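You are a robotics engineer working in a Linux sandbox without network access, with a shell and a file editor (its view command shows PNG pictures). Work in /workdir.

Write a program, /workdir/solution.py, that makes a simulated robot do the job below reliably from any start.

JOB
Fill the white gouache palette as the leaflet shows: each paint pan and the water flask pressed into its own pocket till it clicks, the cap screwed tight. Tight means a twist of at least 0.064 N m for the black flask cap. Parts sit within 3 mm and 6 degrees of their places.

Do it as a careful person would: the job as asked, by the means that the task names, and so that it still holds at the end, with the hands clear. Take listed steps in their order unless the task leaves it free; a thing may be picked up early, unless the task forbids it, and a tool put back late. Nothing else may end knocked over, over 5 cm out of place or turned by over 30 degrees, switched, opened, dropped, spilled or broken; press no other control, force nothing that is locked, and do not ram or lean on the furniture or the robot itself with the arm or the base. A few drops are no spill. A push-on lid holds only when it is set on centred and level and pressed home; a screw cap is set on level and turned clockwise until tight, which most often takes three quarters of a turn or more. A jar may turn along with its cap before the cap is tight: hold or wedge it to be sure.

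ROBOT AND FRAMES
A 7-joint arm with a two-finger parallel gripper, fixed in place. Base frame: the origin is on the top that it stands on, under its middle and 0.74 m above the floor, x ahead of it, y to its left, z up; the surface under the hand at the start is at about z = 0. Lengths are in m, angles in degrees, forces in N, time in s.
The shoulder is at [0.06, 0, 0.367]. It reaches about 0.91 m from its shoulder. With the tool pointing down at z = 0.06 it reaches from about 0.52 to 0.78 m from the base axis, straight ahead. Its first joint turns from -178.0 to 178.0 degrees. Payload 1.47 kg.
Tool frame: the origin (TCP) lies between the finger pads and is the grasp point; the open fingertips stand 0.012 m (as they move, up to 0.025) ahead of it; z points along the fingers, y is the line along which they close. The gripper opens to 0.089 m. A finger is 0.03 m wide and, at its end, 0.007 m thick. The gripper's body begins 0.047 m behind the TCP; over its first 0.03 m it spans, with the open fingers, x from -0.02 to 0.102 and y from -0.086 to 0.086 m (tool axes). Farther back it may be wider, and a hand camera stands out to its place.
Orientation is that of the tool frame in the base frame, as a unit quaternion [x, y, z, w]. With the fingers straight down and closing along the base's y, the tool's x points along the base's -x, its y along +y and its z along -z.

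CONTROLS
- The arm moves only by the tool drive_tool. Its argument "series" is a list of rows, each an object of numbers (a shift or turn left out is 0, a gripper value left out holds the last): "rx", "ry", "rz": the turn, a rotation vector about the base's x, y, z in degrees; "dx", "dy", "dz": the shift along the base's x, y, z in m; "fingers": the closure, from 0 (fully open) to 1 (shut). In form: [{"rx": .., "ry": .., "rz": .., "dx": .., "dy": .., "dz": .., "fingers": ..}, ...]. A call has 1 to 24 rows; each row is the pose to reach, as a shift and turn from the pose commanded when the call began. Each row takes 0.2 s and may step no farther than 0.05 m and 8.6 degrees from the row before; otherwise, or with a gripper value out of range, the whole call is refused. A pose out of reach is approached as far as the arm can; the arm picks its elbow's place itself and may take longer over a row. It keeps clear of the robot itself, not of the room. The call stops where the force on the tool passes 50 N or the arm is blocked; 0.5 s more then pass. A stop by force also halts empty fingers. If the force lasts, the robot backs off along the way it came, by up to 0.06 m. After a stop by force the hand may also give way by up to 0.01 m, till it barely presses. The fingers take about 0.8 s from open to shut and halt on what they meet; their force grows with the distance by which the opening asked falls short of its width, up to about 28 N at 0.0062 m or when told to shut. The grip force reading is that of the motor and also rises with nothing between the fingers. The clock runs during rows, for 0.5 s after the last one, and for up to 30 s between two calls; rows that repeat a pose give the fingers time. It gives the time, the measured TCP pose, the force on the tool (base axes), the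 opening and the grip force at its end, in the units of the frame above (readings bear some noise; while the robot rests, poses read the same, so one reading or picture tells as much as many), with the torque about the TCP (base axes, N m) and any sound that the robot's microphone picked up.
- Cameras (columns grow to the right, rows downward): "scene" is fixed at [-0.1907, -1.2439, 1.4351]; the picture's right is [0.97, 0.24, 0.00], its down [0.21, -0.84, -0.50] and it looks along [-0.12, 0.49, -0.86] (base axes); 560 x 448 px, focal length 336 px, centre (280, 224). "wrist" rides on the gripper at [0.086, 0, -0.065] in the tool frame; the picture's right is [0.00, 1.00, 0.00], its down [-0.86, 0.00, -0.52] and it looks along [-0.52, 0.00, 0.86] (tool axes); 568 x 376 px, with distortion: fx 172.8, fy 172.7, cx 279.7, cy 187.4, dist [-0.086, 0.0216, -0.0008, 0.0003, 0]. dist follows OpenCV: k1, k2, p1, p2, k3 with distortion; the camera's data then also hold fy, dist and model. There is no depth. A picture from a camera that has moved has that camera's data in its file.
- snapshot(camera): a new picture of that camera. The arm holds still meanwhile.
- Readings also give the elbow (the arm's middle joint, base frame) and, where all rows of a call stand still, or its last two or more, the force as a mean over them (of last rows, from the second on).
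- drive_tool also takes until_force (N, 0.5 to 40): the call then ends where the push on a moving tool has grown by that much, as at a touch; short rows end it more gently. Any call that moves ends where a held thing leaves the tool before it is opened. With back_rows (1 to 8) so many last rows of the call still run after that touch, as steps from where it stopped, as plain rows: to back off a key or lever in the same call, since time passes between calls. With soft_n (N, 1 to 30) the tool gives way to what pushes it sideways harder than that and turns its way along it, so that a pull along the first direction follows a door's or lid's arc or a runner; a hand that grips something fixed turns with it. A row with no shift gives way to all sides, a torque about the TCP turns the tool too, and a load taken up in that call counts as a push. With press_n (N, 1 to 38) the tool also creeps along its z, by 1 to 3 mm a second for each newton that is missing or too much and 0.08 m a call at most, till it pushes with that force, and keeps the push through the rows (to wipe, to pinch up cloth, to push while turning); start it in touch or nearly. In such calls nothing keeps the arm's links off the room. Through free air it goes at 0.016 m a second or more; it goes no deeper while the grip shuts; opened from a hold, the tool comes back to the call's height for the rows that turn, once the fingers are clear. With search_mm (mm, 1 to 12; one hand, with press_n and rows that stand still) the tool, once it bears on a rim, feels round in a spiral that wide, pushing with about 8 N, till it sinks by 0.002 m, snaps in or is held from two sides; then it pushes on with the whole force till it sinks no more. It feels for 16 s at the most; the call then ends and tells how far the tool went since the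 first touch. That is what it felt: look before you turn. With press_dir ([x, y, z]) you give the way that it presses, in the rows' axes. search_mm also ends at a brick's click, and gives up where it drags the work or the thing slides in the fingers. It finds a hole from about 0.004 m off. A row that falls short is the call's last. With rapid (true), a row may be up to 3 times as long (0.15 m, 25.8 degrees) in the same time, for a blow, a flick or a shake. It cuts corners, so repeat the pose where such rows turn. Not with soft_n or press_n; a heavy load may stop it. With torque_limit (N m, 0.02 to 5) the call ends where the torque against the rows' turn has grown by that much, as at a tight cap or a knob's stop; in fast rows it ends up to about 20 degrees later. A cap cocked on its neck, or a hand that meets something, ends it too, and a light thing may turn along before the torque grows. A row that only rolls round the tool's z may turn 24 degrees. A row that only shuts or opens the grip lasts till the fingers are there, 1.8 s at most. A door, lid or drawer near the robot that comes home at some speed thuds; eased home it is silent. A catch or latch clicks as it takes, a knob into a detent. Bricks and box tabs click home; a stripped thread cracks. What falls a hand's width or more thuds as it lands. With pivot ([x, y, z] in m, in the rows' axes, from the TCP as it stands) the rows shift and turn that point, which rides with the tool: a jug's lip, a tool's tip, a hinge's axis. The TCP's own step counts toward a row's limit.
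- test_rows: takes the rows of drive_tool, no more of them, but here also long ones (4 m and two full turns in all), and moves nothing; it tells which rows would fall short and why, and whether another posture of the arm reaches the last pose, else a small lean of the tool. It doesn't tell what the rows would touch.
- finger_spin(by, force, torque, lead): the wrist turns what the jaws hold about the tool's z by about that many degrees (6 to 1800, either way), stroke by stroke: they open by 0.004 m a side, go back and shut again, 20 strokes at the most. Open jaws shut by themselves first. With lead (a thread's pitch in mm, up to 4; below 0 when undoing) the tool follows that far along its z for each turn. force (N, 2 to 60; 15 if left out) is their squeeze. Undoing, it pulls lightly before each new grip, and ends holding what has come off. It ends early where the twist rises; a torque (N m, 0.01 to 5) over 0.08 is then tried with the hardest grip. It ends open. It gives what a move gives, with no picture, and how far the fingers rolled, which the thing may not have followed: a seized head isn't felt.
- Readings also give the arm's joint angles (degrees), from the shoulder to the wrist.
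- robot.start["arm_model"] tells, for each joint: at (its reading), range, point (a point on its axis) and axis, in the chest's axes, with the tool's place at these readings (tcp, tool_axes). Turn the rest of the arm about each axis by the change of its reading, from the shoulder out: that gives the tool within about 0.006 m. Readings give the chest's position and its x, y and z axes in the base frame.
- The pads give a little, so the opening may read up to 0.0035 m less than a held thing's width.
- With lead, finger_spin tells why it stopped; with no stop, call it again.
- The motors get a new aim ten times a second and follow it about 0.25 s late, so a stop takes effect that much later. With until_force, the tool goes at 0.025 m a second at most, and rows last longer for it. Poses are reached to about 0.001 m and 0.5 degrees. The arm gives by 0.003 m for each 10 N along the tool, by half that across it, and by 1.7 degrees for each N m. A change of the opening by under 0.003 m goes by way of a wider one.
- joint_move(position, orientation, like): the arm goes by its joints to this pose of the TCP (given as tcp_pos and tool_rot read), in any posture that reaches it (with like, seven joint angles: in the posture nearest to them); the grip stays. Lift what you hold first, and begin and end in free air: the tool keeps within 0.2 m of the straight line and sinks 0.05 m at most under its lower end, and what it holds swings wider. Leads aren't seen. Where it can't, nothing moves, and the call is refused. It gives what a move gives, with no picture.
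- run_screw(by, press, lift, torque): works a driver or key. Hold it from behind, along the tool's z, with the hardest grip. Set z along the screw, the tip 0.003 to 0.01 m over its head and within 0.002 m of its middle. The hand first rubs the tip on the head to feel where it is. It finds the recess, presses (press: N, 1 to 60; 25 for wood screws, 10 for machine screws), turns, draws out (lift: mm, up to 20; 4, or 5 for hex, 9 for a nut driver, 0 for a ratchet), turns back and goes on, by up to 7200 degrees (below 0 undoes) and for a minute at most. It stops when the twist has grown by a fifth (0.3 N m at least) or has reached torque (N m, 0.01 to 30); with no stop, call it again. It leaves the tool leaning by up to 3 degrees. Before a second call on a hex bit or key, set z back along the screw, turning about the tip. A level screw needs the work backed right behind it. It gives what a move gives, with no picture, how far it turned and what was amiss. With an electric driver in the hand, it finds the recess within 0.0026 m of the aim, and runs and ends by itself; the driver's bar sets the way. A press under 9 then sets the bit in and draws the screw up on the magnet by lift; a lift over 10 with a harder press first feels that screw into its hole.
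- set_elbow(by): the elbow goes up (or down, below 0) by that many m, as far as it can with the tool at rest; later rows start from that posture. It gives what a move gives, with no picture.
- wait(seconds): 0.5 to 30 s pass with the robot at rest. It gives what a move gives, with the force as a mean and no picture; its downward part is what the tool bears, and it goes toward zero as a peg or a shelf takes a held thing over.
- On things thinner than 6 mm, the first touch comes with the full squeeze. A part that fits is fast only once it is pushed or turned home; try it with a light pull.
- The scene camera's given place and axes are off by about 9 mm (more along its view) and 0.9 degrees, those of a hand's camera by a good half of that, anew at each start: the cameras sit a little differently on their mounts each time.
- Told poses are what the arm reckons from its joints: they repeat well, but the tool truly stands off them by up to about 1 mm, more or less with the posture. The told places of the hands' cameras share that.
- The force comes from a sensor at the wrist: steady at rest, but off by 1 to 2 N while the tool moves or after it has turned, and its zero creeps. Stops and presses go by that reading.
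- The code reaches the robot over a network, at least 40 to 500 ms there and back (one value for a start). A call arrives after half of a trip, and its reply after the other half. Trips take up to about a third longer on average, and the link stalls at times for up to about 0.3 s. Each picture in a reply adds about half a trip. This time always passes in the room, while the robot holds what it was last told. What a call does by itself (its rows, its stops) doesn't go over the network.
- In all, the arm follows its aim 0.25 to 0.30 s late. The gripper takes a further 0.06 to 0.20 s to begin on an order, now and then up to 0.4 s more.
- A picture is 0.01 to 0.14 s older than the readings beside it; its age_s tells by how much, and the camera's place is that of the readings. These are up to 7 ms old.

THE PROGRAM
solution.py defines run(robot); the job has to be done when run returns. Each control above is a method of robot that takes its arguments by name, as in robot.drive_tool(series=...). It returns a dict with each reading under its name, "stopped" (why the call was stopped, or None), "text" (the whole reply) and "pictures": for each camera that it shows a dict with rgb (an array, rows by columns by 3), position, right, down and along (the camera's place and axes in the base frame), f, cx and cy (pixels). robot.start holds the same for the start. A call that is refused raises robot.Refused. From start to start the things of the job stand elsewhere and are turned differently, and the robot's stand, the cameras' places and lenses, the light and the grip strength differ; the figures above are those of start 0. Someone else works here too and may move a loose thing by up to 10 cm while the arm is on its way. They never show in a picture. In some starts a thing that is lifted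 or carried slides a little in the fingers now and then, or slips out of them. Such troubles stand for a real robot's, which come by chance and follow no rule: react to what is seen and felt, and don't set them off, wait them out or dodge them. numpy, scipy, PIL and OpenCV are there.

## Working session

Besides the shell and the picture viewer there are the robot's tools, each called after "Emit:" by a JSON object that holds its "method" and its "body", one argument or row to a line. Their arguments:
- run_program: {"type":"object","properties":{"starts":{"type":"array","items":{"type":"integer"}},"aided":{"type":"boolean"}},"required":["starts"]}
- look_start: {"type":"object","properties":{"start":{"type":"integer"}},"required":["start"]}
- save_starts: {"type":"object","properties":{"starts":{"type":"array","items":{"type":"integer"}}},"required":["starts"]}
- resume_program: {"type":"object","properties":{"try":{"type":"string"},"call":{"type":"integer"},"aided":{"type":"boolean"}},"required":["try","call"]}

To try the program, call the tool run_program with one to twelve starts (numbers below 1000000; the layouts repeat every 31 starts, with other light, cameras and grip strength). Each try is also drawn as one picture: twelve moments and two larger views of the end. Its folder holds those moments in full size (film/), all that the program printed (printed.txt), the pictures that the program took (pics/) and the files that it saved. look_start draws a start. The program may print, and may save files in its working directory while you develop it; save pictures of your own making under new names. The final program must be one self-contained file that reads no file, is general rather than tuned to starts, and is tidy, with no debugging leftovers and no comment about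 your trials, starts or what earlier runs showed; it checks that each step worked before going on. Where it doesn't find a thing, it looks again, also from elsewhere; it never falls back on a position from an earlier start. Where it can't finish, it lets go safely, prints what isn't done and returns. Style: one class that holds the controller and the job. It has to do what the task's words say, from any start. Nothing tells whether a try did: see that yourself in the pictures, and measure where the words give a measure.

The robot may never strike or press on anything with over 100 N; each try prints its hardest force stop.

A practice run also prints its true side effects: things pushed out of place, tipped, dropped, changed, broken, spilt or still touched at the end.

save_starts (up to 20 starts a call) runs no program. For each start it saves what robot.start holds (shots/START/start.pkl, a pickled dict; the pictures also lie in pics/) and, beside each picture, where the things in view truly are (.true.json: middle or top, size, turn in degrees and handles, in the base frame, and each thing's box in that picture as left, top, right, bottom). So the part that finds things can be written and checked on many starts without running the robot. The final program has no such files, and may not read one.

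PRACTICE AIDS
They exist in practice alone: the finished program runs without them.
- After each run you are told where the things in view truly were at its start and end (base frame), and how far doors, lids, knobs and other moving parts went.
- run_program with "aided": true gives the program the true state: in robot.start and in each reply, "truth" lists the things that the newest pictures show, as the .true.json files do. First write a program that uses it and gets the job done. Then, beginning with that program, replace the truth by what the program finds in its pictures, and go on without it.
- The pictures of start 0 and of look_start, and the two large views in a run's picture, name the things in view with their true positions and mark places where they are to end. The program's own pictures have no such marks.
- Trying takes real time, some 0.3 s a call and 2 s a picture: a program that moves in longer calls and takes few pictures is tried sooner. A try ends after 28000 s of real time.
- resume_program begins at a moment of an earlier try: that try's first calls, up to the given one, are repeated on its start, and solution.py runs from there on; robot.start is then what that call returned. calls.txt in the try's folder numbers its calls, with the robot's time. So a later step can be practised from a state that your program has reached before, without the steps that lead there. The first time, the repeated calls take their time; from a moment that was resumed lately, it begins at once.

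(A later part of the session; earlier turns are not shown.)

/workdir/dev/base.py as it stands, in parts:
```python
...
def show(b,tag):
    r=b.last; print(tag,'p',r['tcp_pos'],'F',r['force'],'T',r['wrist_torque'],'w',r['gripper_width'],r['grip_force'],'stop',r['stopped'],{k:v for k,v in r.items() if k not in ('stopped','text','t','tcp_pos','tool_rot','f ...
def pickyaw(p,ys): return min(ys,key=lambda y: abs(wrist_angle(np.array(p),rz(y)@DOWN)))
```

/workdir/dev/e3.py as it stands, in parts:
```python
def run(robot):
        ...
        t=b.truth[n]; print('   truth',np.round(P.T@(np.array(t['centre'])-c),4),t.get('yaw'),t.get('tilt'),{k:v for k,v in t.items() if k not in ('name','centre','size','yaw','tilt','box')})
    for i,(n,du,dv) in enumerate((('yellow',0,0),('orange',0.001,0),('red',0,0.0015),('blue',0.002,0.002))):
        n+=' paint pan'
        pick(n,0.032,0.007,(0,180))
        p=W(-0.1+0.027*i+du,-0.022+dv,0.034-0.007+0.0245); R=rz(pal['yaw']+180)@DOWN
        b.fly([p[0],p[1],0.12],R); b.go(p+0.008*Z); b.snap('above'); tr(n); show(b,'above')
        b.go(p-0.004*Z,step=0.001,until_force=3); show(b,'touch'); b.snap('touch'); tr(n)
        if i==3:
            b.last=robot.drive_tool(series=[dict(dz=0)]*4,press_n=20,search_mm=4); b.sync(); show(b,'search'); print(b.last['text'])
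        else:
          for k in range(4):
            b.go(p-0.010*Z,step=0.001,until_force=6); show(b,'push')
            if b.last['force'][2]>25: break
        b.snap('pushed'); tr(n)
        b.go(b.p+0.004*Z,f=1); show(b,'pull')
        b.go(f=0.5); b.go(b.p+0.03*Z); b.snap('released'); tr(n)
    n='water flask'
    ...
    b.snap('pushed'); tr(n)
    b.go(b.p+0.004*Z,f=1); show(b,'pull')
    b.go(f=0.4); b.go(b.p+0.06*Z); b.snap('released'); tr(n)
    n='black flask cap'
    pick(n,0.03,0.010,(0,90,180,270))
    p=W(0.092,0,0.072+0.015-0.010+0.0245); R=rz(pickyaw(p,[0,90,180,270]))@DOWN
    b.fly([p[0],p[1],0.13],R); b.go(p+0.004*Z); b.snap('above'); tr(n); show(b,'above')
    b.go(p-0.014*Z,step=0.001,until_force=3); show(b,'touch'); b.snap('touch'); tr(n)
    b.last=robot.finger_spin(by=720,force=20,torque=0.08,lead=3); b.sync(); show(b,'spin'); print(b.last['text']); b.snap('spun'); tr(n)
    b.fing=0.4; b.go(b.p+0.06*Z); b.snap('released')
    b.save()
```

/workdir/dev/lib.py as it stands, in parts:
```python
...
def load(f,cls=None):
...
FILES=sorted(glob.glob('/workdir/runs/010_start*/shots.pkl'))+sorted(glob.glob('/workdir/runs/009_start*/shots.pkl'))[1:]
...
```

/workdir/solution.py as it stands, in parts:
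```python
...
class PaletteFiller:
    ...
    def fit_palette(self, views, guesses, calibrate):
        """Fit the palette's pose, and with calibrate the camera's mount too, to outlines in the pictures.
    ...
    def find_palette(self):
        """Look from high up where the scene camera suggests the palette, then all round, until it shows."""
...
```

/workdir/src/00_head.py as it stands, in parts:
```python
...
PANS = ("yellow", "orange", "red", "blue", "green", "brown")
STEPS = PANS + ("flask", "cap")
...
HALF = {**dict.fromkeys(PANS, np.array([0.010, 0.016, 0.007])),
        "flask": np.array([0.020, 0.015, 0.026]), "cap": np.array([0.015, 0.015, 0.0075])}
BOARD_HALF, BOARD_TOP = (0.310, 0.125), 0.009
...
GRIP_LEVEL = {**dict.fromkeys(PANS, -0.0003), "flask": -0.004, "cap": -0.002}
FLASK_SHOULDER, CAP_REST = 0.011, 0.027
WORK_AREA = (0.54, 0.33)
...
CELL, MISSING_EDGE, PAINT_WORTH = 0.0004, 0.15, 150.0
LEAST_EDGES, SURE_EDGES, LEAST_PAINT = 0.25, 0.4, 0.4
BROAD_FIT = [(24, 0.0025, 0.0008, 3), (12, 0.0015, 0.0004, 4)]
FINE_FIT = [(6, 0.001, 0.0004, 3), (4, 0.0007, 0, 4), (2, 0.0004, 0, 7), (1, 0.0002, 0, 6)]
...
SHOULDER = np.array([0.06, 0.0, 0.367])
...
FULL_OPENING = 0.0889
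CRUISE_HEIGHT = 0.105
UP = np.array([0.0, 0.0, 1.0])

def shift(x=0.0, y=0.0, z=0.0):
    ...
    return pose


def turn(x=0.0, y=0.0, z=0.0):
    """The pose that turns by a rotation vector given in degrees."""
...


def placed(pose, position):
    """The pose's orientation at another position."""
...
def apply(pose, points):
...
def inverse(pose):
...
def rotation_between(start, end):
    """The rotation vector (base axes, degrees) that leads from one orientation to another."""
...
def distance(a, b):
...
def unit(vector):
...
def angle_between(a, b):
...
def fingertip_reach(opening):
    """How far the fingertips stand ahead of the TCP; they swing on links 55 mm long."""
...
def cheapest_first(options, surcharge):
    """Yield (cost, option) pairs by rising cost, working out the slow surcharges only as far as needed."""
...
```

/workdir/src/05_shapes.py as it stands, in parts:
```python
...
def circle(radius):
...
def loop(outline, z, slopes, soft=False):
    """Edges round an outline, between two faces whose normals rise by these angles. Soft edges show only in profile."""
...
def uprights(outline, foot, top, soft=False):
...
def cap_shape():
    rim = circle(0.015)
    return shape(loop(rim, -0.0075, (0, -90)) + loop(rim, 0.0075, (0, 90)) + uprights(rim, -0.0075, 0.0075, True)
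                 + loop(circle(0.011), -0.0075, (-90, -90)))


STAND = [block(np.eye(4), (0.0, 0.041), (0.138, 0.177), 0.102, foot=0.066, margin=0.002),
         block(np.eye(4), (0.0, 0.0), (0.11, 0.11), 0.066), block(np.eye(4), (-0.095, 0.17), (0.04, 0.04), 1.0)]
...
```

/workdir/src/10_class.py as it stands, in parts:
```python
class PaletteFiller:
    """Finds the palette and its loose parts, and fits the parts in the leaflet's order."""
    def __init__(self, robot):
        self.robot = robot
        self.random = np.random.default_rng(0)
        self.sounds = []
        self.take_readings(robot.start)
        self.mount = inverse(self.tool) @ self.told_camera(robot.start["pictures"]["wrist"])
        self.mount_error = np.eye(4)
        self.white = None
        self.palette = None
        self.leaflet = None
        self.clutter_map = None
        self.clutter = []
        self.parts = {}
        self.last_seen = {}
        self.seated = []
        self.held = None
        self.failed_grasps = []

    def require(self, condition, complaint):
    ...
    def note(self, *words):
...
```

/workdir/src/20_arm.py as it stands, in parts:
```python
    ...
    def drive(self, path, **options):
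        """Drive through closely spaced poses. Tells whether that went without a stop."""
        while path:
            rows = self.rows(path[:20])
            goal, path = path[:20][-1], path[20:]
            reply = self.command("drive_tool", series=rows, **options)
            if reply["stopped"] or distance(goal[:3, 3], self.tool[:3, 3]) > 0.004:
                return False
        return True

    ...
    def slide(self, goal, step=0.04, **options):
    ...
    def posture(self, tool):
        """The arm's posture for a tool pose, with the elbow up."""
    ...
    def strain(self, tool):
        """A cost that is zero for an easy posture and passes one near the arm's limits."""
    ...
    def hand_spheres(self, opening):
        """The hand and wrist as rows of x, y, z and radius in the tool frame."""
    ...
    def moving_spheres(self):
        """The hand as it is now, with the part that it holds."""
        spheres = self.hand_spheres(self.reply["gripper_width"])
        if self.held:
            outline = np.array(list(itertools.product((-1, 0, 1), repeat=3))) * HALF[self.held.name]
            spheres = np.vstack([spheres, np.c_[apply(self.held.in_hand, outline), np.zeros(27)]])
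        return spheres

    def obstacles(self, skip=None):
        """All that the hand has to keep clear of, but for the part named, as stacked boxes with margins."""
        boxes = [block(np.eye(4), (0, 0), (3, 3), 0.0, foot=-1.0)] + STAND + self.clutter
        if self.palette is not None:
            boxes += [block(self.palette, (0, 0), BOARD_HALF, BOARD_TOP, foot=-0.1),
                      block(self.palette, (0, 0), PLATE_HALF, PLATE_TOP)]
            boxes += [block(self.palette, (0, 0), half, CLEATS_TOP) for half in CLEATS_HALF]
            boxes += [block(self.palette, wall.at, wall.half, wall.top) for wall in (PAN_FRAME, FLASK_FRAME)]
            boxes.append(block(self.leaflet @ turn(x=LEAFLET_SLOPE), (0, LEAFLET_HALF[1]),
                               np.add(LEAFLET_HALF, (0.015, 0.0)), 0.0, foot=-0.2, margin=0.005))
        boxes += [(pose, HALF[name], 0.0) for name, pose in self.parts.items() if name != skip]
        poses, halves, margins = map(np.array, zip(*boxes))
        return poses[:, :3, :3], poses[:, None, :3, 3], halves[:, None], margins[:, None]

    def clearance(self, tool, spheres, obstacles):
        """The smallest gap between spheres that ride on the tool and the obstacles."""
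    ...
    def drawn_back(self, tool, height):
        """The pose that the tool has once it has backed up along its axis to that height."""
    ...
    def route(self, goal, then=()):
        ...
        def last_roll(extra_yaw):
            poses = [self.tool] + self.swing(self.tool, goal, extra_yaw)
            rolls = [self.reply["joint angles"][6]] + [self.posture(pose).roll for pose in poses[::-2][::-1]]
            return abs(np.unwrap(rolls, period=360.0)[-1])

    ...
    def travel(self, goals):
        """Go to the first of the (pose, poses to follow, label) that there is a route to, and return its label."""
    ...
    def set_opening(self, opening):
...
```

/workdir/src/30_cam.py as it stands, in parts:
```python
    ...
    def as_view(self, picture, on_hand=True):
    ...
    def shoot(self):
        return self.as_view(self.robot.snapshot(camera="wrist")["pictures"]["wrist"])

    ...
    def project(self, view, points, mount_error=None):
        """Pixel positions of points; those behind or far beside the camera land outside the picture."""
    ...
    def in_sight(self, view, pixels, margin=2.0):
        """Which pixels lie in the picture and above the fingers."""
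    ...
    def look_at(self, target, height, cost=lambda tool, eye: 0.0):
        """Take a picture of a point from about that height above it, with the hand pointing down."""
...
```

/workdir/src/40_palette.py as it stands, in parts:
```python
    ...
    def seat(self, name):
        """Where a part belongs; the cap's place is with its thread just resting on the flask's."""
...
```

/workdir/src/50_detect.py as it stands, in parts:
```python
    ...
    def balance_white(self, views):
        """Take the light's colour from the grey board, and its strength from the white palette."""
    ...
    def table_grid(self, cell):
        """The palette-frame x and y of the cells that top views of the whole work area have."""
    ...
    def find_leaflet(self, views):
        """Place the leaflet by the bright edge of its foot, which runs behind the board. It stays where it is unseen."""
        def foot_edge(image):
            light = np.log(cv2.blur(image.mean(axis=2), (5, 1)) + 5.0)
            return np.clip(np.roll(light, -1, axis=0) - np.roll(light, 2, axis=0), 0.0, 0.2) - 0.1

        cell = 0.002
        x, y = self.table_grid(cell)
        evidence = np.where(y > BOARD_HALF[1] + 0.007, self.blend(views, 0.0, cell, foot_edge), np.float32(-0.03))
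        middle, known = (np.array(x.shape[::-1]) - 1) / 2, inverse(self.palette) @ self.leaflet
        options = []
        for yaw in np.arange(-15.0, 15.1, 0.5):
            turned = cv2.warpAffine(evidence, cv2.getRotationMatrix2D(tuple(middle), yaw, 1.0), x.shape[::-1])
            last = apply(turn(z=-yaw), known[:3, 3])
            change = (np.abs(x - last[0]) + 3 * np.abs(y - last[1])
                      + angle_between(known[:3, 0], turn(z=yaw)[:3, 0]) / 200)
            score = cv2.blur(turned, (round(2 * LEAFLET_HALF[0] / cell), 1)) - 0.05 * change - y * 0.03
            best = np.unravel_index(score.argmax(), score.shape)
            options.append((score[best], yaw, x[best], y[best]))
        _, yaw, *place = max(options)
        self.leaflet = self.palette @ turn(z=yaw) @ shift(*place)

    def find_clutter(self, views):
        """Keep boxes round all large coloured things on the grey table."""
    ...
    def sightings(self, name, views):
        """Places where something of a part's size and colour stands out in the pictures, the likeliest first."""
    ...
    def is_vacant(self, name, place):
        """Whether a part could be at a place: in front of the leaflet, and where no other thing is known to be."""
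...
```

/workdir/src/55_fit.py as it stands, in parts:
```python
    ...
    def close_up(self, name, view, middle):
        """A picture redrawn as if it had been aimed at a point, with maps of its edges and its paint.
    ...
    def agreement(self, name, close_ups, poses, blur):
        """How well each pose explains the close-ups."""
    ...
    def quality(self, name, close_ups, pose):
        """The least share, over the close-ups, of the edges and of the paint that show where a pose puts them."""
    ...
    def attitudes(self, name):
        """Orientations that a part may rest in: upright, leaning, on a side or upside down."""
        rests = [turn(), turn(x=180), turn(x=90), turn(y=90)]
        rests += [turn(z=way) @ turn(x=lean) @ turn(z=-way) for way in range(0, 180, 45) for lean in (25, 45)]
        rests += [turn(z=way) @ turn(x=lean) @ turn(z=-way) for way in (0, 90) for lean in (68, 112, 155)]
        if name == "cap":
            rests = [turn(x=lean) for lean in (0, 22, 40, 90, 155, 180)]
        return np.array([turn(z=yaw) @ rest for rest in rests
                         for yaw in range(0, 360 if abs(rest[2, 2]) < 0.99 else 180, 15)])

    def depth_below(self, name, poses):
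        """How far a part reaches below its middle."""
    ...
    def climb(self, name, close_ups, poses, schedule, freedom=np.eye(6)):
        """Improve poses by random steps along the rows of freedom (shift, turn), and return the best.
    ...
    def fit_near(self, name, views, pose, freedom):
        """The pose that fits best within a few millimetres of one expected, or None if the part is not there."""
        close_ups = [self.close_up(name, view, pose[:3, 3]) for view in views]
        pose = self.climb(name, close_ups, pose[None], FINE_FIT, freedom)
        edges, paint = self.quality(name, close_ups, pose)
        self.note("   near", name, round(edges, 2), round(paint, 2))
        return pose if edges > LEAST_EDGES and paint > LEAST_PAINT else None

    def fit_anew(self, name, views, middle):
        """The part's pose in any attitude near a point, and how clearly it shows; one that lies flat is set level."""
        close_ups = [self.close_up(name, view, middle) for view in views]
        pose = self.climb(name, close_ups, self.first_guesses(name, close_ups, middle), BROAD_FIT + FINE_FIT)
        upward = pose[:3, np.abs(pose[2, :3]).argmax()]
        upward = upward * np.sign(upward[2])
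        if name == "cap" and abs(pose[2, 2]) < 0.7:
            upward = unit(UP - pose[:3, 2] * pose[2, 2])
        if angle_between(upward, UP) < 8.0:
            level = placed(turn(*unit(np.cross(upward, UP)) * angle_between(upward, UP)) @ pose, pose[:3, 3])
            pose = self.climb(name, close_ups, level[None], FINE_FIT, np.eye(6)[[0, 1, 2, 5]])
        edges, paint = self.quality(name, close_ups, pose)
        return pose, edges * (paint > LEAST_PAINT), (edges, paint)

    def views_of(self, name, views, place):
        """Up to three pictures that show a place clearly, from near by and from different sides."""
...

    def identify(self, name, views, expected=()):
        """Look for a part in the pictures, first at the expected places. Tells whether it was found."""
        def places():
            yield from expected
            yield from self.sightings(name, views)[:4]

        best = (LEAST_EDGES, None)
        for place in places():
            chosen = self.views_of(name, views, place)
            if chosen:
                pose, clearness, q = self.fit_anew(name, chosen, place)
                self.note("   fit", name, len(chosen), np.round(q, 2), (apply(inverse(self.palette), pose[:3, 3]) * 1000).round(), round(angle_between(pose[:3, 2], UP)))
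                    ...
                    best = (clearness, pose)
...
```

View /workdir/v.png

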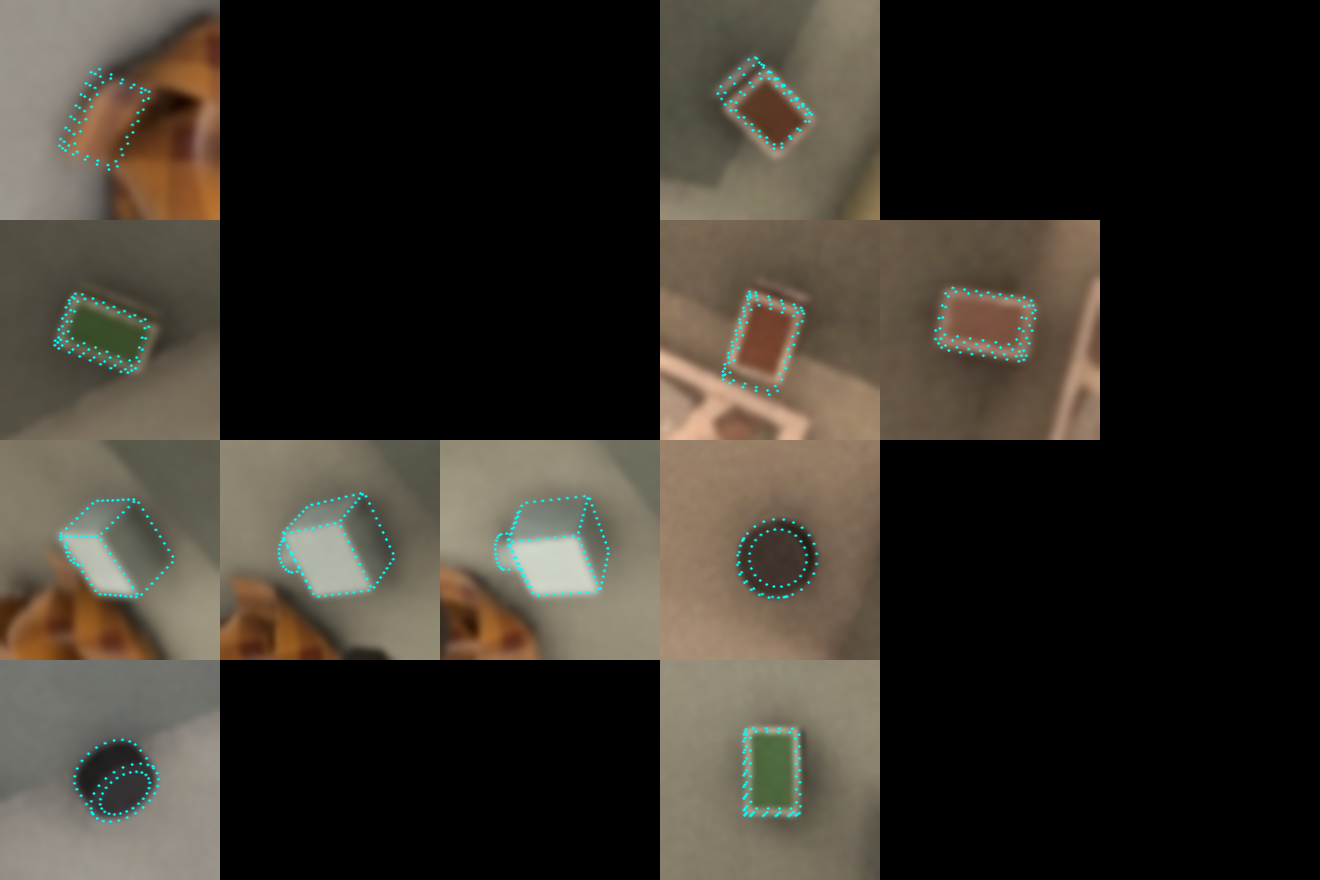

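```bash
cd /workdir && python - <<'E'
p='src/05_shapes.py'; s=open(p).read()
s=s.replace('''uprights(rim, -0.0075, 0.0075, True)
                 + loop(circle(0.011), -0.0075, (-90, -90)))''','''uprights(rim, -0.0075, 0.0075, True))''')
open(p,'w').write(s)
p='src/55_fit.py'; s=open(p).read()
s=s.replace("for lean in (0, 22, 40, 90, 155, 180)]","for lean in (0, 22, 40, 65, 90)]")
s=s.replace('''        upward = pose[:3, np.abs(pose[2, :3]).argmax()]
''','''        if name == "cap" and pose[2, 2] < 0:
            pose = pose @ turn(x=180)
        upward = pose[:3, np.abs(pose[2, :3]).argmax()]
''')
a=s.index("    def identify(self")
s=s[:a]+'''    def identify(self, name, views, expected=(), ruled_out=()):
        """Look for a part in the pictures, first at the expected places. Tells whether it was found."""
        def places():
            yield from expected
            yield from [place for place in self.sightings(name, views)
                        if all(distance(place[:2], other[:2]) > 0.025 for other in [*expected, *ruled_out])][:4]

        best, found = LEAST_EDGES[name], None
        for place in places():
            chosen = self.views_of(name, views, place)
            if chosen:
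                pose, clearness, q = self.fit_anew(name, chosen, place)
                self.note("   fit", name, len(chosen), np.round(q, 2), (apply(inverse(self.palette), pose[:3, 3]) * 1000).round(), round(angle_between(pose[:3, 2], UP)))
                clearness -= 0.06 * (len(chosen) == 1)
                if clearness > best and self.is_vacant(name, pose[:3, 3]):
                    best, found = clearness, pose
                if best > LEAST_EDGES[name] + 0.12:
                    break
        if found is not None:
            self.parts[name] = found
        return found is not None

    # ------------------------------------------------------------------ searching

    def survey(self, views, middle, half, limit):
        """Add pictures until an area (palette frame) has been seen twice all over, and learn what stands round it."""
        x, y = self.table_grid(0.04)
        area = (np.abs(x - middle[0]) <= half[0]) & (np.abs(y - middle[1]) <= half[1]) & (y < BOARD_HALF[1] + 0.06)
        spots = apply(self.palette, np.c_[x[area], y[area], np.full(area.sum(), 0.02)])
        spots = spots[[self.clearance(shift(*spot), np.zeros((1, 4)), self.stacked(STAND)) > 0.05
                       and distance(spot[:2], SHOULDER[:2]) < 0.9 for spot in spots]]

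        def seen_in(view):
            ways = self.eye(view) - spots
            ranges = np.linalg.norm(ways, axis=1)
            return self.in_sight(view, self.project(view, spots), 15.0) & (ways[:, 2] > 0.65 * ranges) & (ranges < 0.38)

        def gain(tool, eye):
            return need @ seen_in(SimpleNamespace(**{**vars(self.last_view), "told": tool @ self.mount}))

        views, tried = list(views), np.zeros(len(spots))
        for _ in range(limit):
            need = np.maximum(2.0 - sum(seen_in(view) for view in views), 0.0) * 0.3 ** tried
            crowding = np.exp(-np.linalg.norm(spots[:, None] - spots, axis=2) ** 2 / 0.12 ** 2) @ need
            if crowding.max(initial=0.0) < 1.5:
                break
            target = spots[np.argmax(crowding * (1 - 0.4 * np.linalg.norm(spots - self.tool[:3, 3], axis=1)))]
            tried += np.linalg.norm(spots - target, axis=1) < 0.07
            try:
                views.append(self.look_at(target, 0.26, lambda tool, eye: -4 * gain(tool, eye) / min(need.sum(), 60.0)))
            except RuntimeError:
                self.note("survey: no look at", target.round(2))
        return views

    def take_stock(self, views):
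        """Learn from the pictures where the leaflet, the clutter and the loose parts are."""
        self.find_leaflet(views)
        self.find_clutter(views)
        for name in STEPS:
            if name not in self.seated:
                self.identify(name, views)

    def look_closely(self, name):
        """Fit a part anew from two close pictures, and its neighbours too. Tells whether it showed there."""
        aim = self.parts[name][:3, 3]
        first = self.look_at(aim, 0.15)
        way = self.eye(first) - aim
        views = [first, self.look_at(aim, 0.15, lambda tool, eye: max(0.0, 38.0 - angle_between(eye - aim, way)) / 10)]
        self.find_leaflet(views)
        self.find_clutter(views)
        for other, pose in list(self.parts.items()):
            if other not in self.seated + [name] and distance(pose[:3, 3], aim) < 0.15 and len(self.views_of(other, views, pose[:3, 3])) > 1:
                self.identify(other, views, [pose[:3, 3]])
        if not self.identify(name, views, [aim]):
            del self.parts[name]
        self.close_views = views
        return name in self.parts and distance(self.parts[name][:3, 3], aim) < 0.04 and len(self.views_of(name, views, self.parts[name][:3, 3])) > 1

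    def locate(self, name):
        """Get a part's exact pose. If it is not where it was, search round that place and then everywhere."""
        last = apply(inverse(self.palette), self.parts.get(name, self.tool)[:3, 3])
        areas = [(last, (0.13, 0.13), 3)] * (name in self.parts) + [((0, 0), WORK_AREA, 12)] * 2
        views, ruled_out = [], []
        for _ in range(10):
            if name in self.parts:
                aim = self.parts[name][:3, 3]
                if self.look_closely(name):
                    return
                ruled_out += [aim] * (name not in self.parts and bool(views))
            elif not (views and self.identify(name, views, ruled_out=ruled_out)):
                self.require(areas, "it was not found")
                self.note("searching for", name)
                views, ruled_out = self.survey([], *areas.pop(0)), []
        raise RuntimeError("it was not seen clearly")
'''
s=s.replace("edges > LEAST_EDGES and","edges > LEAST_EDGES[name] - 0.08 and")
open(p,'w').write(s)
p='src/00_head.py'; s=open(p).read()
s=s.replace("LEAST_EDGES, SURE_EDGES, LEAST_PAINT = 0.25, 0.4, 0.4","LEAST_EDGES, LEAST_PAINT = {**dict.fromkeys(PANS, 0.33), \"flask\": 0.38, \"cap\": 0.38}, 0.35")
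open(p,'w').write(s)
p='src/20_arm.py'; s=open(p).read()
s=s.replace('''        poses, halves, margins = map(np.array, zip(*boxes))
        return poses''','''        return self.stacked(boxes)

    def stacked(self, boxes):
        poses, halves, margins = map(np.array, zip(*boxes))
        return poses''')
open(p,'w').write(s)
p='src/30_cam.py'; s=open(p).read()
s=s.replace('''        return self.as_view(self.robot.snapshot(camera="wrist")["pictures"]["wrist"])''','''        self.last_view = self.as_view(self.robot.snapshot(camera="wrist")["pictures"]["wrist"])
        return self.last_view''')
open(p,'w').write(s)
p='src/50_detect.py'; s=open(p).read()
s=s.replace("self.leaflet = self.palette @ turn(z=yaw) @ shift(*place)","self.leaflet = self.palette @ turn(z=yaw) @ shift(*place)")
s=s.replace("np.roll(light, -1, axis=0) - np.roll(light, 2, axis=0)","np.roll(light, -3, axis=0) - light")
open(p,'w').write(s)
p='src/10_class.py'; s=open(p).read()
s=s.replace("        self.last_seen = {}\n","        self.last_view = None\n        self.close_views = []\n")
open(p,'w').write(s)
E
cat > src/60_plan.py <<'E'

    # ------------------------------------------------------------------ planning a grasp

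    def grips(self, name, pose):
        """Ways to hold a part that lies so, each with a cost for how weak or slanted it is.

        The fingers close along the y axis of the part's frame turned by `spin`, and lean round that axis.
        """
        level, top = GRIP_LEVEL[name], min(HALF[name][2], FLASK_SHOULDER)
        for spin in range(0, 360, 30 if name == "cap" else 90):
            across, width = (0.005, 0.03) if name == "cap" else np.abs(turn(z=spin)[:2, :2] @ HALF[name][:2]) * [1, 2]
            face = np.array(list(itertools.product(np.linspace(-across, across, 15) * 0.93,
                                                   np.linspace(-HALF[name][2], top, 21) * 0.95 - level)))
            whole = np.mean((np.abs(face[:, 0]) < 0.014) & (face[:, 1] > 0))
            for lean in range(-180, 180, 6):
                aim = turn(z=spin) @ shift(z=level) @ turn(y=180.0 + lean)
                slant = angle_between(-(pose @ aim)[:3, 2], UP)
                if slant > 64.0:
                    continue
                along_x, along_z = (face @ turn(y=180.0 + lean)[np.ix_((0, 2), (0, 2))]).T
                for aside, bite in itertools.product((0.0, -0.005, 0.005, -0.01, 0.01), (0.0, -0.005, -0.0025, 0.003)):
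                    cover = np.mean((np.abs(along_x - aside) < 0.014) & (along_z < bite)) / whole
                    if cover > 0.25:
                        cost = (3 * max(0.0, 1 - cover) ** 2 + 40 * (abs(aside) + abs(bite)) + abs(lean) / 150
                                + 0.4 * (slant / 45) ** 2)
                        tool = aim @ shift(x=aside, z=bite - fingertip_reach(width))
                        yield cost, SimpleNamespace(tool=tool, width=width, spin=spin, lean=lean, cost=cost,
                                                    square=lean == 0 and aside == 0 and -0.003 < bite <= 0)

    def awkwardness(self, tool, width, obstacles, play=GRIP_PLAY):
        """A cost for gripping or letting go at a pose, from the room round the hand and the arm's strain."""
        spheres = self.hand_spheres(width + play)
        gap = self.clearance(tool, np.vstack([spheres, self.hand_spheres(width)]), obstacles)
        for back in (0.012, 0.025, STAND_OFF):
            if gap > 0.0007:
                gap = min(gap, self.clearance(tool @ shift(z=-back), spheres, obstacles))
        if gap <= 0.0007 or self.strain(tool) > 2.5:
            return np.inf
        roomy = self.clearance(tool, spheres[spheres[:, 2] < 0.0], obstacles)
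        return (max(0.0, 0.0055 - gap) / 0.002) ** 2 + 30 * max(0.0, 0.018 - roomy) + 2 * self.strain(tool)

    def free_spots(self, name, obstacles):
        """The two best level places with room to set a part down and take it up again."""
        x, y = self.table_grid(0.03)
        beyond = np.maximum(np.abs(x) - BOARD_HALF[0], np.abs(y) - BOARD_HALF[1])
        usable = (np.abs(beyond) > 0.04) & (np.abs(x) < BOARD_HALF[0] + 0.05) & (y > -0.23) & (y < 0.07)
        spots = apply(self.palette, np.c_[x[usable], y[usable], np.where(beyond[usable] < 0, BOARD_TOP, 0.0)])
        things = tuple(array[obstacles[1][:, 0, 2] > 0.0] for array in obstacles)
        here = self.parts.get(name, self.tool)[:3, 3]

        def cost(spot):
            near, far = (self.clearance(shift(*spot), np.array([[0.0, 0.0, z, 0.0]]), things) for z in (0.015, 0.1))
            return (60 * max(0.0, 0.07 - near) + 8 * max(0.0, 0.14 - far)
                    + 8 * max(0.0, abs(distance(spot[:2], SHOULDER[:2]) - 0.47) - 0.07)
                    + distance(spot, here) + distance(spot, self.seat(name)[:3, 3]))

        ranked = sorted(spots, key=cost)
        return [ranked[0], next(spot for spot in ranked if distance(spot, ranked[0]) > 0.12)]

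    def destinations(self, name, grip, roll, spots, obstacles):
        """Poses to take a held part to, as (cost, (pose, is its seat)), the best first.

        A part that cannot go straight to its seat is set down upright, or failing that on its side.
        """
        options = []
        if grip.square and (name not in PANS or grip.spin % 180 == 0):
            for yaw in range(0, 360, 30 if name == "cap" else 180):
                pose = self.seat(name) @ turn(z=yaw)
                eye = apply(inverse(self.palette) @ pose @ grip.tool, self.mount[:3, 3])
                options.append((2.0 * distance(eye[:2], (0.03, -0.02)), (pose, True)))
        for tip, cost in ((0, 3.0), (-90, 7.0), (90, 7.0)):
            attitude = turn(y=tip) @ turn(z=-grip.spin)
            resting = placed(attitude, UP * self.depth_below(name, attitude))
            spheres = self.hand_spheres(grip.width)
            if (apply(resting @ grip.tool, spheres[:, :3])[:, 2] - spheres[:, 3]).min() < 0.001:
                continue
            for (number, spot), yaw in itertools.product(enumerate(spots), range(0, 360, 30)):
                pose = shift(*spot) @ turn(z=yaw) @ resting
                sideways = abs(unit((spot - SHOULDER) * [1, 1, 0]) @ turn(z=yaw)[:3, 0])
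                options.append((cost + 0.3 * number + 2 * sideways * (tip != 0), (pose, False)))

        def surcharge(option):
            pose, is_seat = option
            tool = pose @ grip.tool
            turning = abs(self.posture(tool).roll - roll) / 200
            if is_seat:
                return turning + 2 * self.strain(tool) + (0.0 if self.clearance(tool, self.hand_spheres(grip.width), obstacles) > 0 else np.inf)
            return turning + self.awkwardness(tool, grip.width, obstacles)

        return cheapest_first(options, surcharge)

    def plan_grasps(self, name):
        """Grips for a located part, the best first, counting in what each lets the hand do next."""
        pose, obstacles = self.parts[name], self.obstacles(skip=name)
        spots = self.free_spots(name, obstacles)

        def least_onward(grip):
            return 0.0 if grip.square else 3.0 if abs(grip.lean) < 66 else 7.0

        def surcharge(grip):
            tool = pose @ grip.tool
            cost = self.awkwardness(tool, grip.width, obstacles)
            if not np.isfinite(cost):
                return cost
            roll = self.posture(tool).roll
            cost += 2.5 * sum(distance(tool[:3, 3], failed[:3, 3]) < 0.012 and np.linalg.norm(rotation_between(tool, failed)) < 15
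                              for failed in self.failed_grasps)
            onward = next(self.destinations(name, grip, roll, spots, obstacles), (np.inf,))[0]
            return cost + onward - least_onward(grip) + abs(roll - self.reply["joint angles"][6]) / 1000

        options = [(cost + least_onward(grip), grip) for cost, grip in self.grips(name, pose)]
        return cheapest_first(options, surcharge)
E
cat > src/70_job.py <<'E'

    # ------------------------------------------------------------------ handling

    def settle(self, goal):
        """Go to a pose near by, and correct what the arm falls short of it."""
        self.require(self.slide(goal), f"the hand was stopped ({self.reply['stopped']})")
        if distance(goal[:3, 3], self.tool[:3, 3]) > 0.0004:
            self.slide(goal)

    def pick_up(self, name):
        """Grip a located part and lift it."""
        def approaches():
            tried = []
            for cost, grip in self.plan_grasps(name):
                tool = self.parts[name] @ grip.tool
                if all(np.linalg.norm(rotation_between(tool, other)) > 3.0 for other in tried):
                    tried.append(tool)
                    self.note("  grip", round(cost, 2), "spin", grip.spin, "lean", grip.lean, "square", grip.square, grip.tool[:3, 3].round(4))
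                    yield tool @ shift(z=-STAND_OFF), [tool], grip

        grip = self.travel(approaches())
        self.set_opening(grip.width + GRIP_PLAY)
        pose = self.fit_near(name, [self.shoot()], self.parts[name], np.eye(6)[[0, 1, 5]])
        self.require(pose is not None and distance(pose[:3, 3], self.parts[name][:3, 3]) < 0.003, "it is no longer there")
        self.note("  shift", ((pose - self.parts[name])[:3, 3] * 1000).round(1))
        self.parts[name] = pose = placed(self.parts[name], (pose[:3, 3] + self.parts[name][:3, 3]) / 2)
        grasp = pose @ grip.tool
        self.failed_grasps.append(grasp)
        self.slide(grasp, 0.005, until_force=6.0)
        self.require(distance(grasp[:3, 3], self.tool[:3, 3]) < 0.003, "the fingers met something on their way down")
        self.set_opening(0.0)
        self.require(abs(self.reply["gripper_width"] - grip.width) < 0.004, f"the grip is {self.reply['gripper_width']} m wide")
        self.failed_grasps.pop()
        in_hand = inverse(grip.tool)
        in_hand[[0, 2], 3] = (inverse(self.tool) @ pose)[[0, 2], 3]
        self.held = SimpleNamespace(name=name, in_hand=in_hand, grip=grip)
        del self.parts[name]
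        self.slide(self.tool @ shift(z=-0.022))
        self.check_hold()

    def check_hold(self):
        self.require(self.reply["gripper_width"] > self.held.grip.width - 0.005, "it slipped out of the fingers")

    def check_slide(self, view):
        """See how the part sits in the fingers now. Tells whether it has moved there."""
        name, expected = self.held.name, self.tool @ self.held.in_hand
        x, y, z = self.tool[:3, :3].T
        freedom = np.array([[*x, 0, 0, 0], [*z, 0, 0, 0], [0, 0, 0, *y]])
        close_ups = [self.close_up(name, view, expected[:3, 3])]
        near = self.climb(name, close_ups, expected[None], FINE_FIT[2:], freedom)
        starts = np.array([placed(turn(*y * lean) @ expected, expected[:3, 3] + x * aside + z * along)
                           for aside, along, lean in itertools.product(np.linspace(-0.008, 0.008, 9), np.linspace(-0.004, 0.008, 7), range(-30, 31, 10))])
        far = self.climb(name, close_ups, starts[np.argsort(-self.agreement(name, close_ups, starts, 0.0008))], FINE_FIT, freedom)
        for label, pose in (("expected", expected), ("near", near), ("far", far)):
            self.note("  in hand", label, (apply(inverse(self.tool), pose[:3, 3]) * 1000 - self.held.in_hand[:3, 3] * 1000).round(1),
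                      round(rotation_between(expected, pose) @ y, 1), self.agreement(name, close_ups, pose[None], 0).round(4), self.quality(name, close_ups, pose).round(2))
        return False

    def carry(self, to_seat=True):
        """Take the held part to just above its seat or a free spot. Returns that pose, and whether it is the seat."""
        name, grip, obstacles = self.held.name, self.held.grip, self.obstacles()

        def approaches():
            for cost, (pose, is_seat) in self.destinations(name, grip, self.reply["joint angles"][6],
                                                           self.free_spots(name, obstacles), obstacles):
                if to_seat or not is_seat:
                    tool = pose @ inverse(self.held.in_hand)
                    self.note("  to", "seat" if is_seat else "spot", round(cost, 2), (apply(inverse(self.palette), pose[:3, 3]) * 1000).round(), round(angle_between(pose[:3, 2], UP)))
                    yield shift(z=HOVER[name] if is_seat else 0.015) @ tool, [tool], (pose, is_seat)

        destination = self.travel(approaches())
        self.check_hold()
        return destination

    def let_go(self, pose):
        """Open the fingers a little and draw back, leaving the part at about that pose."""
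        self.parts[self.held.name] = pose
        self.set_opening(max(self.reply["gripper_width"], self.held.grip.width) + GRIP_PLAY - 0.003)
        self.held = None
        self.slide(self.tool @ shift(z=-STAND_OFF - 0.005))

    def set_down(self, pose):
        """Lower the held part until it rests, and let go."""
        self.slide(shift(z=-0.004) @ pose @ inverse(self.held.in_hand), 0.003, until_force=4.0)
        self.note("  set down", (self.tool @ self.held.in_hand - pose)[:3, 3].round(4), self.reply["force"])
        self.let_go(pose)

    def line_up(self, pose):
        """Above the seat, look at both the palette and the held part, and bring the two in line.

        Returns the tool's pose with the part at its seat, or None if the part has slid too far in the fingers.
        """
        view, on_palette = self.shoot(), inverse(self.palette) @ pose
        self.fit_palette([view], [self.palette], False)
        if self.check_slide(view):
            return None
        goal = self.palette @ on_palette @ inverse(self.held.in_hand)
        self.settle(shift(z=HOVER[self.held.name] - 0.006) @ goal)
        self.note("  lined up", ((self.tool - goal)[:3, 3] * 1000).round(1), rotation_between(self.tool, goal).round(1))
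        return goal

    def clicked(self):
        """Whether the last catch heard has taken, and not let go again."""
        return [sound for sound in self.sounds if sound in ("snap", "click", "pop")][-1:] in (["snap"], ["click"])

    def press_in(self, goal):
        """Push the held part into its pocket till it clicks; where it lands on the rim, feel for the pocket."""
        name, self.sounds = self.held.name, []
        self.slide(shift(z=-0.004) @ goal, 0.001, until_force=7.0)
        self.note("  pushed", ((self.tool - goal)[:3, 3] * 1000).round(1), self.reply["force"], self.sounds)
        if not self.clicked():
            self.check_hold()
            on_rim = self.tool[2, 3] - goal[2, 3] > 0.002
            self.command("drive_tool", series=[{}] * 4, press_n=16.0, **({"search_mm": 5.0} if on_rim else {}))
            self.note("  pressed", on_rim, ((self.tool - goal)[:3, 3] * 1000).round(1), self.reply["force"], self.sounds, self.reply["stopped"])
        self.let_go(self.tool @ self.held.in_hand)
        self.require(self.clicked(), "it did not click")
        self.require(self.is_at(name, self.seat(name), [self.shoot()]), "it does not show in its pocket")

    def is_at(self, name, place, views):
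        """Whether the pictures show a part at a place, to within the job's tolerance."""
        pose = self.fit_near(name, views, place, np.eye(6)[[0, 1, 5]])
        if pose is not None:
            self.note("  at", name, ((pose - place)[:3, 3] * 1000).round(1), rotation_between(place, pose).round(1))
        if pose is None or distance(pose[:3, 3], place[:3, 3]) > 0.0022:
            return False
        self.parts[name] = place
        return True

    def screw_on(self, goal):
        """Set the held cap on the flask's neck and turn it clockwise until it is tight."""
        self.slide(shift(z=-0.005) @ goal, 0.001, until_force=4.0)
        self.note("  cap touch", ((self.tool - goal)[:3, 3] * 1000).round(1), self.reply["force"])
        self.check_hold()
        for _ in range(3):
            reply = self.command("finger_spin", by=720, force=20, torque=CAP_TORQUE, lead=CAP_LEAD)
            self.note("  spin", ((self.tool - goal)[:3, 3] * 1000).round(1), reply["text"].replace("\n", " | "))
            if reply["stopped"]:
                break
        self.let_go(self.seat("cap") @ shift(z=-CAP_TRAVEL))
        self.require(reply["stopped"], "it did not get tight")
        self.require(self.is_at("cap", self.parts["cap"], [self.shoot()]), "it does not show screwed down")

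    def recover(self):
        """After a setback, leave nothing in the hand and get it clear."""
        if self.held and self.reply["gripper_width"] > self.held.grip.width - 0.005:
            try:
                self.slide(self.drawn_back(self.tool, self.tool[2, 3] + 0.02))
                self.set_down(self.carry(to_seat=False)[0])
            except (RuntimeError, self.robot.Refused):
                self.slide(placed(self.tool, [*self.tool[:2, 3], 0.02]), 0.004, until_force=4.0)
        if self.held:
            pose = self.tool @ self.held.in_hand
            self.parts[self.held.name] = placed(pose, [*pose[:2, 3], BOARD_TOP + HALF[self.held.name][2]])
            self.held = None
        if self.reply["grip_force"] > 5.0:
            self.set_opening(max(self.reply["gripper_width"] + 0.01, 0.04))
        self.slide(self.drawn_back(self.tool, CRUISE_HEIGHT))

    # ------------------------------------------------------------------ the job

    def install(self, name):
        """Bring one part to its place, by way of a free spot if it has to be gripped anew."""
        trouble = "it could not be brought into a good grip"
        for _ in range(10):
            try:
                self.note(name)
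                self.locate(name)
                self.pick_up(name)
                pose, is_seat = self.carry()
                if not is_seat:
                    self.set_down(pose)
                    continue
                goal = self.line_up(pose)
                self.require(goal is not None, "it slid in the fingers")
                (self.screw_on if name == "cap" else self.press_in)(goal)
                self.seated.append(name)
                return
            except (RuntimeError, self.robot.Refused) as setback:
                trouble = setback
                self.note("SETBACK", setback)
                self.recover()
        raise RuntimeError(f"{name}: {trouble}")

    def run(self):
        try:
            views = self.find_palette()
            self.balance_white(views)
            self.take_stock(self.survey(views[1:], (0.0, -0.04), (0.40, 0.21), 10) + views[:1])
            for name in STEPS:
                self.install(name)
            print("The palette is filled and the cap is tight.")
        except (RuntimeError, self.robot.Refused) as trouble:
            print(f"Stopped: {trouble}. Not done: {', '.join(name for name in STEPS if name not in self.seated)}.")
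        self.recover()
        self.slide(self.drawn_back(self.tool, 0.2))
E
cat > src/90_run.py <<'E'


def run(robot):
    PaletteFiller(robot).run()
E
python - <<'E'
p='/workdir/src/00_head.py'; s=open(p).read()
s=s.replace("CRUISE_HEIGHT = 0.105\n","""
# Handling: the empty hand's least height on its way, how far it stops short of a part, how much wider it opens,
# and how high a part is held over its seat before it goes in.
CRUISE_HEIGHT, STAND_OFF, GRIP_PLAY = 0.105, 0.045, 0.012
HOVER = {**dict.fromkeys(PANS, 0.015), "flask": 0.02, "cap": 0.018}
CAP_TORQUE, CAP_LEAD, CAP_TRAVEL = 0.11, 3.0, 0.005
""")
open(p,'w').write(s)
E
cat > dev/tail.py <<'E'

import pickle,time,traceback
NAMES={n:n+' paint pan' for n in PANS}; NAMES.update(flask='water flask',cap='black flask cap')
class Dev(PaletteFiller):
    def shoot(self):
        import sys
        r=self.robot.snapshot(camera='wrist'); f=sys._getframe(1); tag=f.f_code.co_name
        if tag=='look_at': tag=f.f_back.f_code.co_name
        self.shots.append(dict(tag=tag,step=STEPS[min(len(self.seated),7)],t=self.reply['t'],pic=r['pictures']['wrist'],tool=self.tool,truth=r.get('truth'),w=self.reply['gripper_width'],j=self.reply['joint angles'],held=self.held and dict(name=self.held.name,in_hand=self.held.in_hand),palette=self.palette,parts=dict(self.parts),seated=list(self.seated),leaflet=self.leaflet,clutter=list(self.clutter)))
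        for t in r.get('truth') or []:
            if self.held and t['name']==NAMES[self.held.name]:
                self.note('  TRUE in hand',((apply(inverse(self.tool),t['centre'])-self.held.in_hand[:3,3])*1e3).round(1),t.get('tilt'))
        self.last_view=self.as_view(r['pictures']['wrist'])
        return self.last_view
    def command(self,control,**a):
        r=PaletteFiller.command(self,control,**a)
        if r.get('heard'): self.note('  heard',r['heard'])
        if r['stopped'] and 'until_force' not in a: self.note('  stopped',control,r['stopped'])
        return r
def run(robot):
    j=Dev(robot); j.shots=[]
    try: j.run()
    finally:
        print('cpu',round(time.process_time()),'shots',len(j.shots))
        pickle.dump(dict(new=True,shots=j.shots,palette=j.palette,err=j.mount_error,mount=j.mount,white=j.white),open('shots.pkl','wb'))
E
cat > dev/build.sh <<'E'
cd /workdir; cat src/[0-8]*.py dev/tail.py $@ > solution.py; python -m py_compile solution.py
E
cat > dev/t_plan.py <<'E'
exec(open('dev/lib.py').read())
import time
for f in FILES:
    j,vs,T=load(f); V=j.views; j.balance_white(V); j.find_leaflet(V); j.find_clutter(V); j.reply={'joint angles':[0]*7,'t':0,'gripper_width':0.04}
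    for n in STEPS:
        w=[v for v in vs if v.tag==n] or V
        j.identify(n,w,[np.array(w[-1].truth[NAMES[n]]['centre'])])
    o=[]
    for n in STEPS:
        if n not in j.parts: o.append(n+' none'); continue
        t0=time.time(); r=next(j.plan_grasps(n),None)
        if r is None: o.append(f'{n} NOPLAN {time.time()-t0:.1f}s')
        else:
            c,g=r; ob=j.obstacles(n); d=next(j.destinations(n,g,0,j.free_spots(n,ob),ob))
            o.append(f'{n[:3]} {c:.1f}'+('' if d[1][1] else f' [T{angle_between(j.parts[n][:3,2],UP):.0f} spin{g.spin} lean{g.lean} -> T{angle_between(d[1][0][:3,2],UP):.0f} cost{g.cost:.1f}]')+(f' {time.time()-t0:.1f}s' if time.time()-t0>1 else ''))
        j.parts[n]=j.seat(n)
    print(f[14:-10],' | '.join(o))
E
sh dev/build.sh; python dev/t_plan.py
```

```text
010_start1 yel 3.6 5.8s | ora 1.4 | red 6.9 [T0 spin90 lean0 -> T0 cost2.1] 3.2s | blu 11.9 [T30 spin90 lean60 -> T90 cost2.5] 1.1s | gre 1.5 | bro 2.0 | fla 0.6 | cap 5.1 [T26 spin300 lean-12 -> T0 cost1.4] 7.2s
010_start10 yel 6.8 [T25 spin180 lean42 -> T0 cost2.0] 2.8s | ora 1.7 | red 1.0 | blu 1.1 | gre 3.7 [T0 spin90 lean-6 -> T0 cost0.3] 6.4s | bro 1.4 | fla 7.7 [T90 spin90 lean66 -> T90 cost0.6] 2.5s | cap 4.8 [T0 spin0 lean-12 -> T0 cost1.3] 15.8s
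010_start12 yel 1.2 | ora 6.5 [T39 spin0 lean-30 -> T0 cost1.0] 3.2s | red 1.6 | blu 4.7 [T31 spin180 lean6 -> T0 cost0.9] 4.3s | gre 3.0 | bro 2.2 | fla 2.7 | cap 4.0 [T0 spin240 lean-24 -> T0 cost1.0] 24.7s
010_start13 yel 4.0 [T0 spin90 lean-12 -> T0 cost0.4] 1.3s | ora 6.2 [T28 spin180 lean48 -> T0 cost2.0] 2.0s | red 1.8 | blu 4.2 3.3s | gre 3.8 [T0 spin270 lean-12 -> T0 cost0.5] 5.7s | bro 2.6 | fla 0.6 | cap 4.6 [T24 spin120 lean30 -> T0 cost1.0] 7.4s
010_start15 yel 1.3 | ora 4.0 [T0 spin90 lean12 -> T0 cost0.5] 6.5s | red 0.8 | blu 2.1 | gre 2.4 | bro 5.1 [T23 spin90 lean-18 -> T0 cost0.5] 9.9s | fla 3.8 [T0 spin0 lean30 -> T0 cost0.4] 3.4s | cap 0.5
010_start16 yel 1.3 | ora 2.0 | red 2.7 | blu 9.3 [T0 spin90 lean0 -> T0 cost1.8] | gre 3.5 [T0 spin180 lean6 -> T0 cost0.0] 2.7s | bro 1.9 | fla 1.5 | cap 4.9 [T33 spin120 lean36 -> T0 cost1.1] 5.3s
010_start18 yel 0.7 | ora 2.8 | red 2.1 | blu 3.8 [T0 spin270 lean6 -> T0 cost0.0] 5.6s | gre 1.8 | bro 1.1 | fla 1.1 | cap 3.5 13.9s
010_start2 yel 3.8 6.2s | ora 5.9 [T0 spin0 lean24 -> T0 cost1.0] 3.6s | red 5.0 [T0 spin270 lean-6 -> T0 cost0.5] 9.7s | blu 2.4 | gre 0.7 | bro 3.2 | fla 3.7 [T23 spin180 lean30 -> T0 cost0.2] 4.2s | cap 0.5
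010_start23 yellow NOPLAN 1.0s | ora 9.4 [T0 spin90 lean-30 -> T0 cost1.6] 1.1s | red 3.1 [T0 spin90 lean-6 -> T0 cost0.0] 1.1s | blu 1.2 | gre 4.1 [T26 spin270 lean-12 -> T0 cost0.5] 2.3s | bro 1.6 | fla 8.6 [T90 spin270 lean-114 -> T90 cost1.2] 5.9s | cap 2.8
010_start9 yel 3.3 2.6s | ora 6.3 [T29 spin270 lean48 -> T0 cost2.1] 3.1s | red 4.0 [T0 spin180 lean-18 -> T0 cost0.9] 5.6s | blu 6.4 [T32 spin90 lean48 -> T0 cost2.1] 13.9s | gre 0.8 | bro 1.3 | fla 0.4 | cap 4.2 [T0 spin0 lean12 -> T0 cost0.4] 11.0s
009_start14 yel 0.6 | ora 8.5 [T90 spin0 lean-78 -> T90 cost0.9] | red 5.4 [T21 spin0 lean-18 -> T0 cost2.1] 12.7s | blu 1.3 | gre 2.1 | bro 2.6 | fla 8.0 [T90 spin180 lean66 -> T90 cost0.6] 3.4s | cap 4.1 [T0 spin120 lean12 -> T0 cost0.6] 11.3s
009_start22 yel 3.0 | ora 4.1 [T0 spin90 lean-18 -> T0 cost0.6] 8.9s | red 6.0 [T22 spin0 lean-24 -> T0 cost0.9] 3.4s | blu 3.3 2.9s | gre 2.9 | bro 3.1 | fla 3.3 [T19 spin90 lean-12 -> T0 cost0.2] | cap 2.2
009_start24 yel 1.6 | ora 10.0 [T0 spin270 lean48 -> T0 cost2.5] 1.6s | red 6.5 [T36 spin0 lean-30 -> T0 cost1.0] 2.4s | blu 1.1 | gre 3.4 [T0 spin0 lean0 -> T0 cost0.2] 1.0s | bro 1.2 | fla 0.4 | cap 3.9 [T0 spin30 lean12 -> T0 cost0.4] 14.9s
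```

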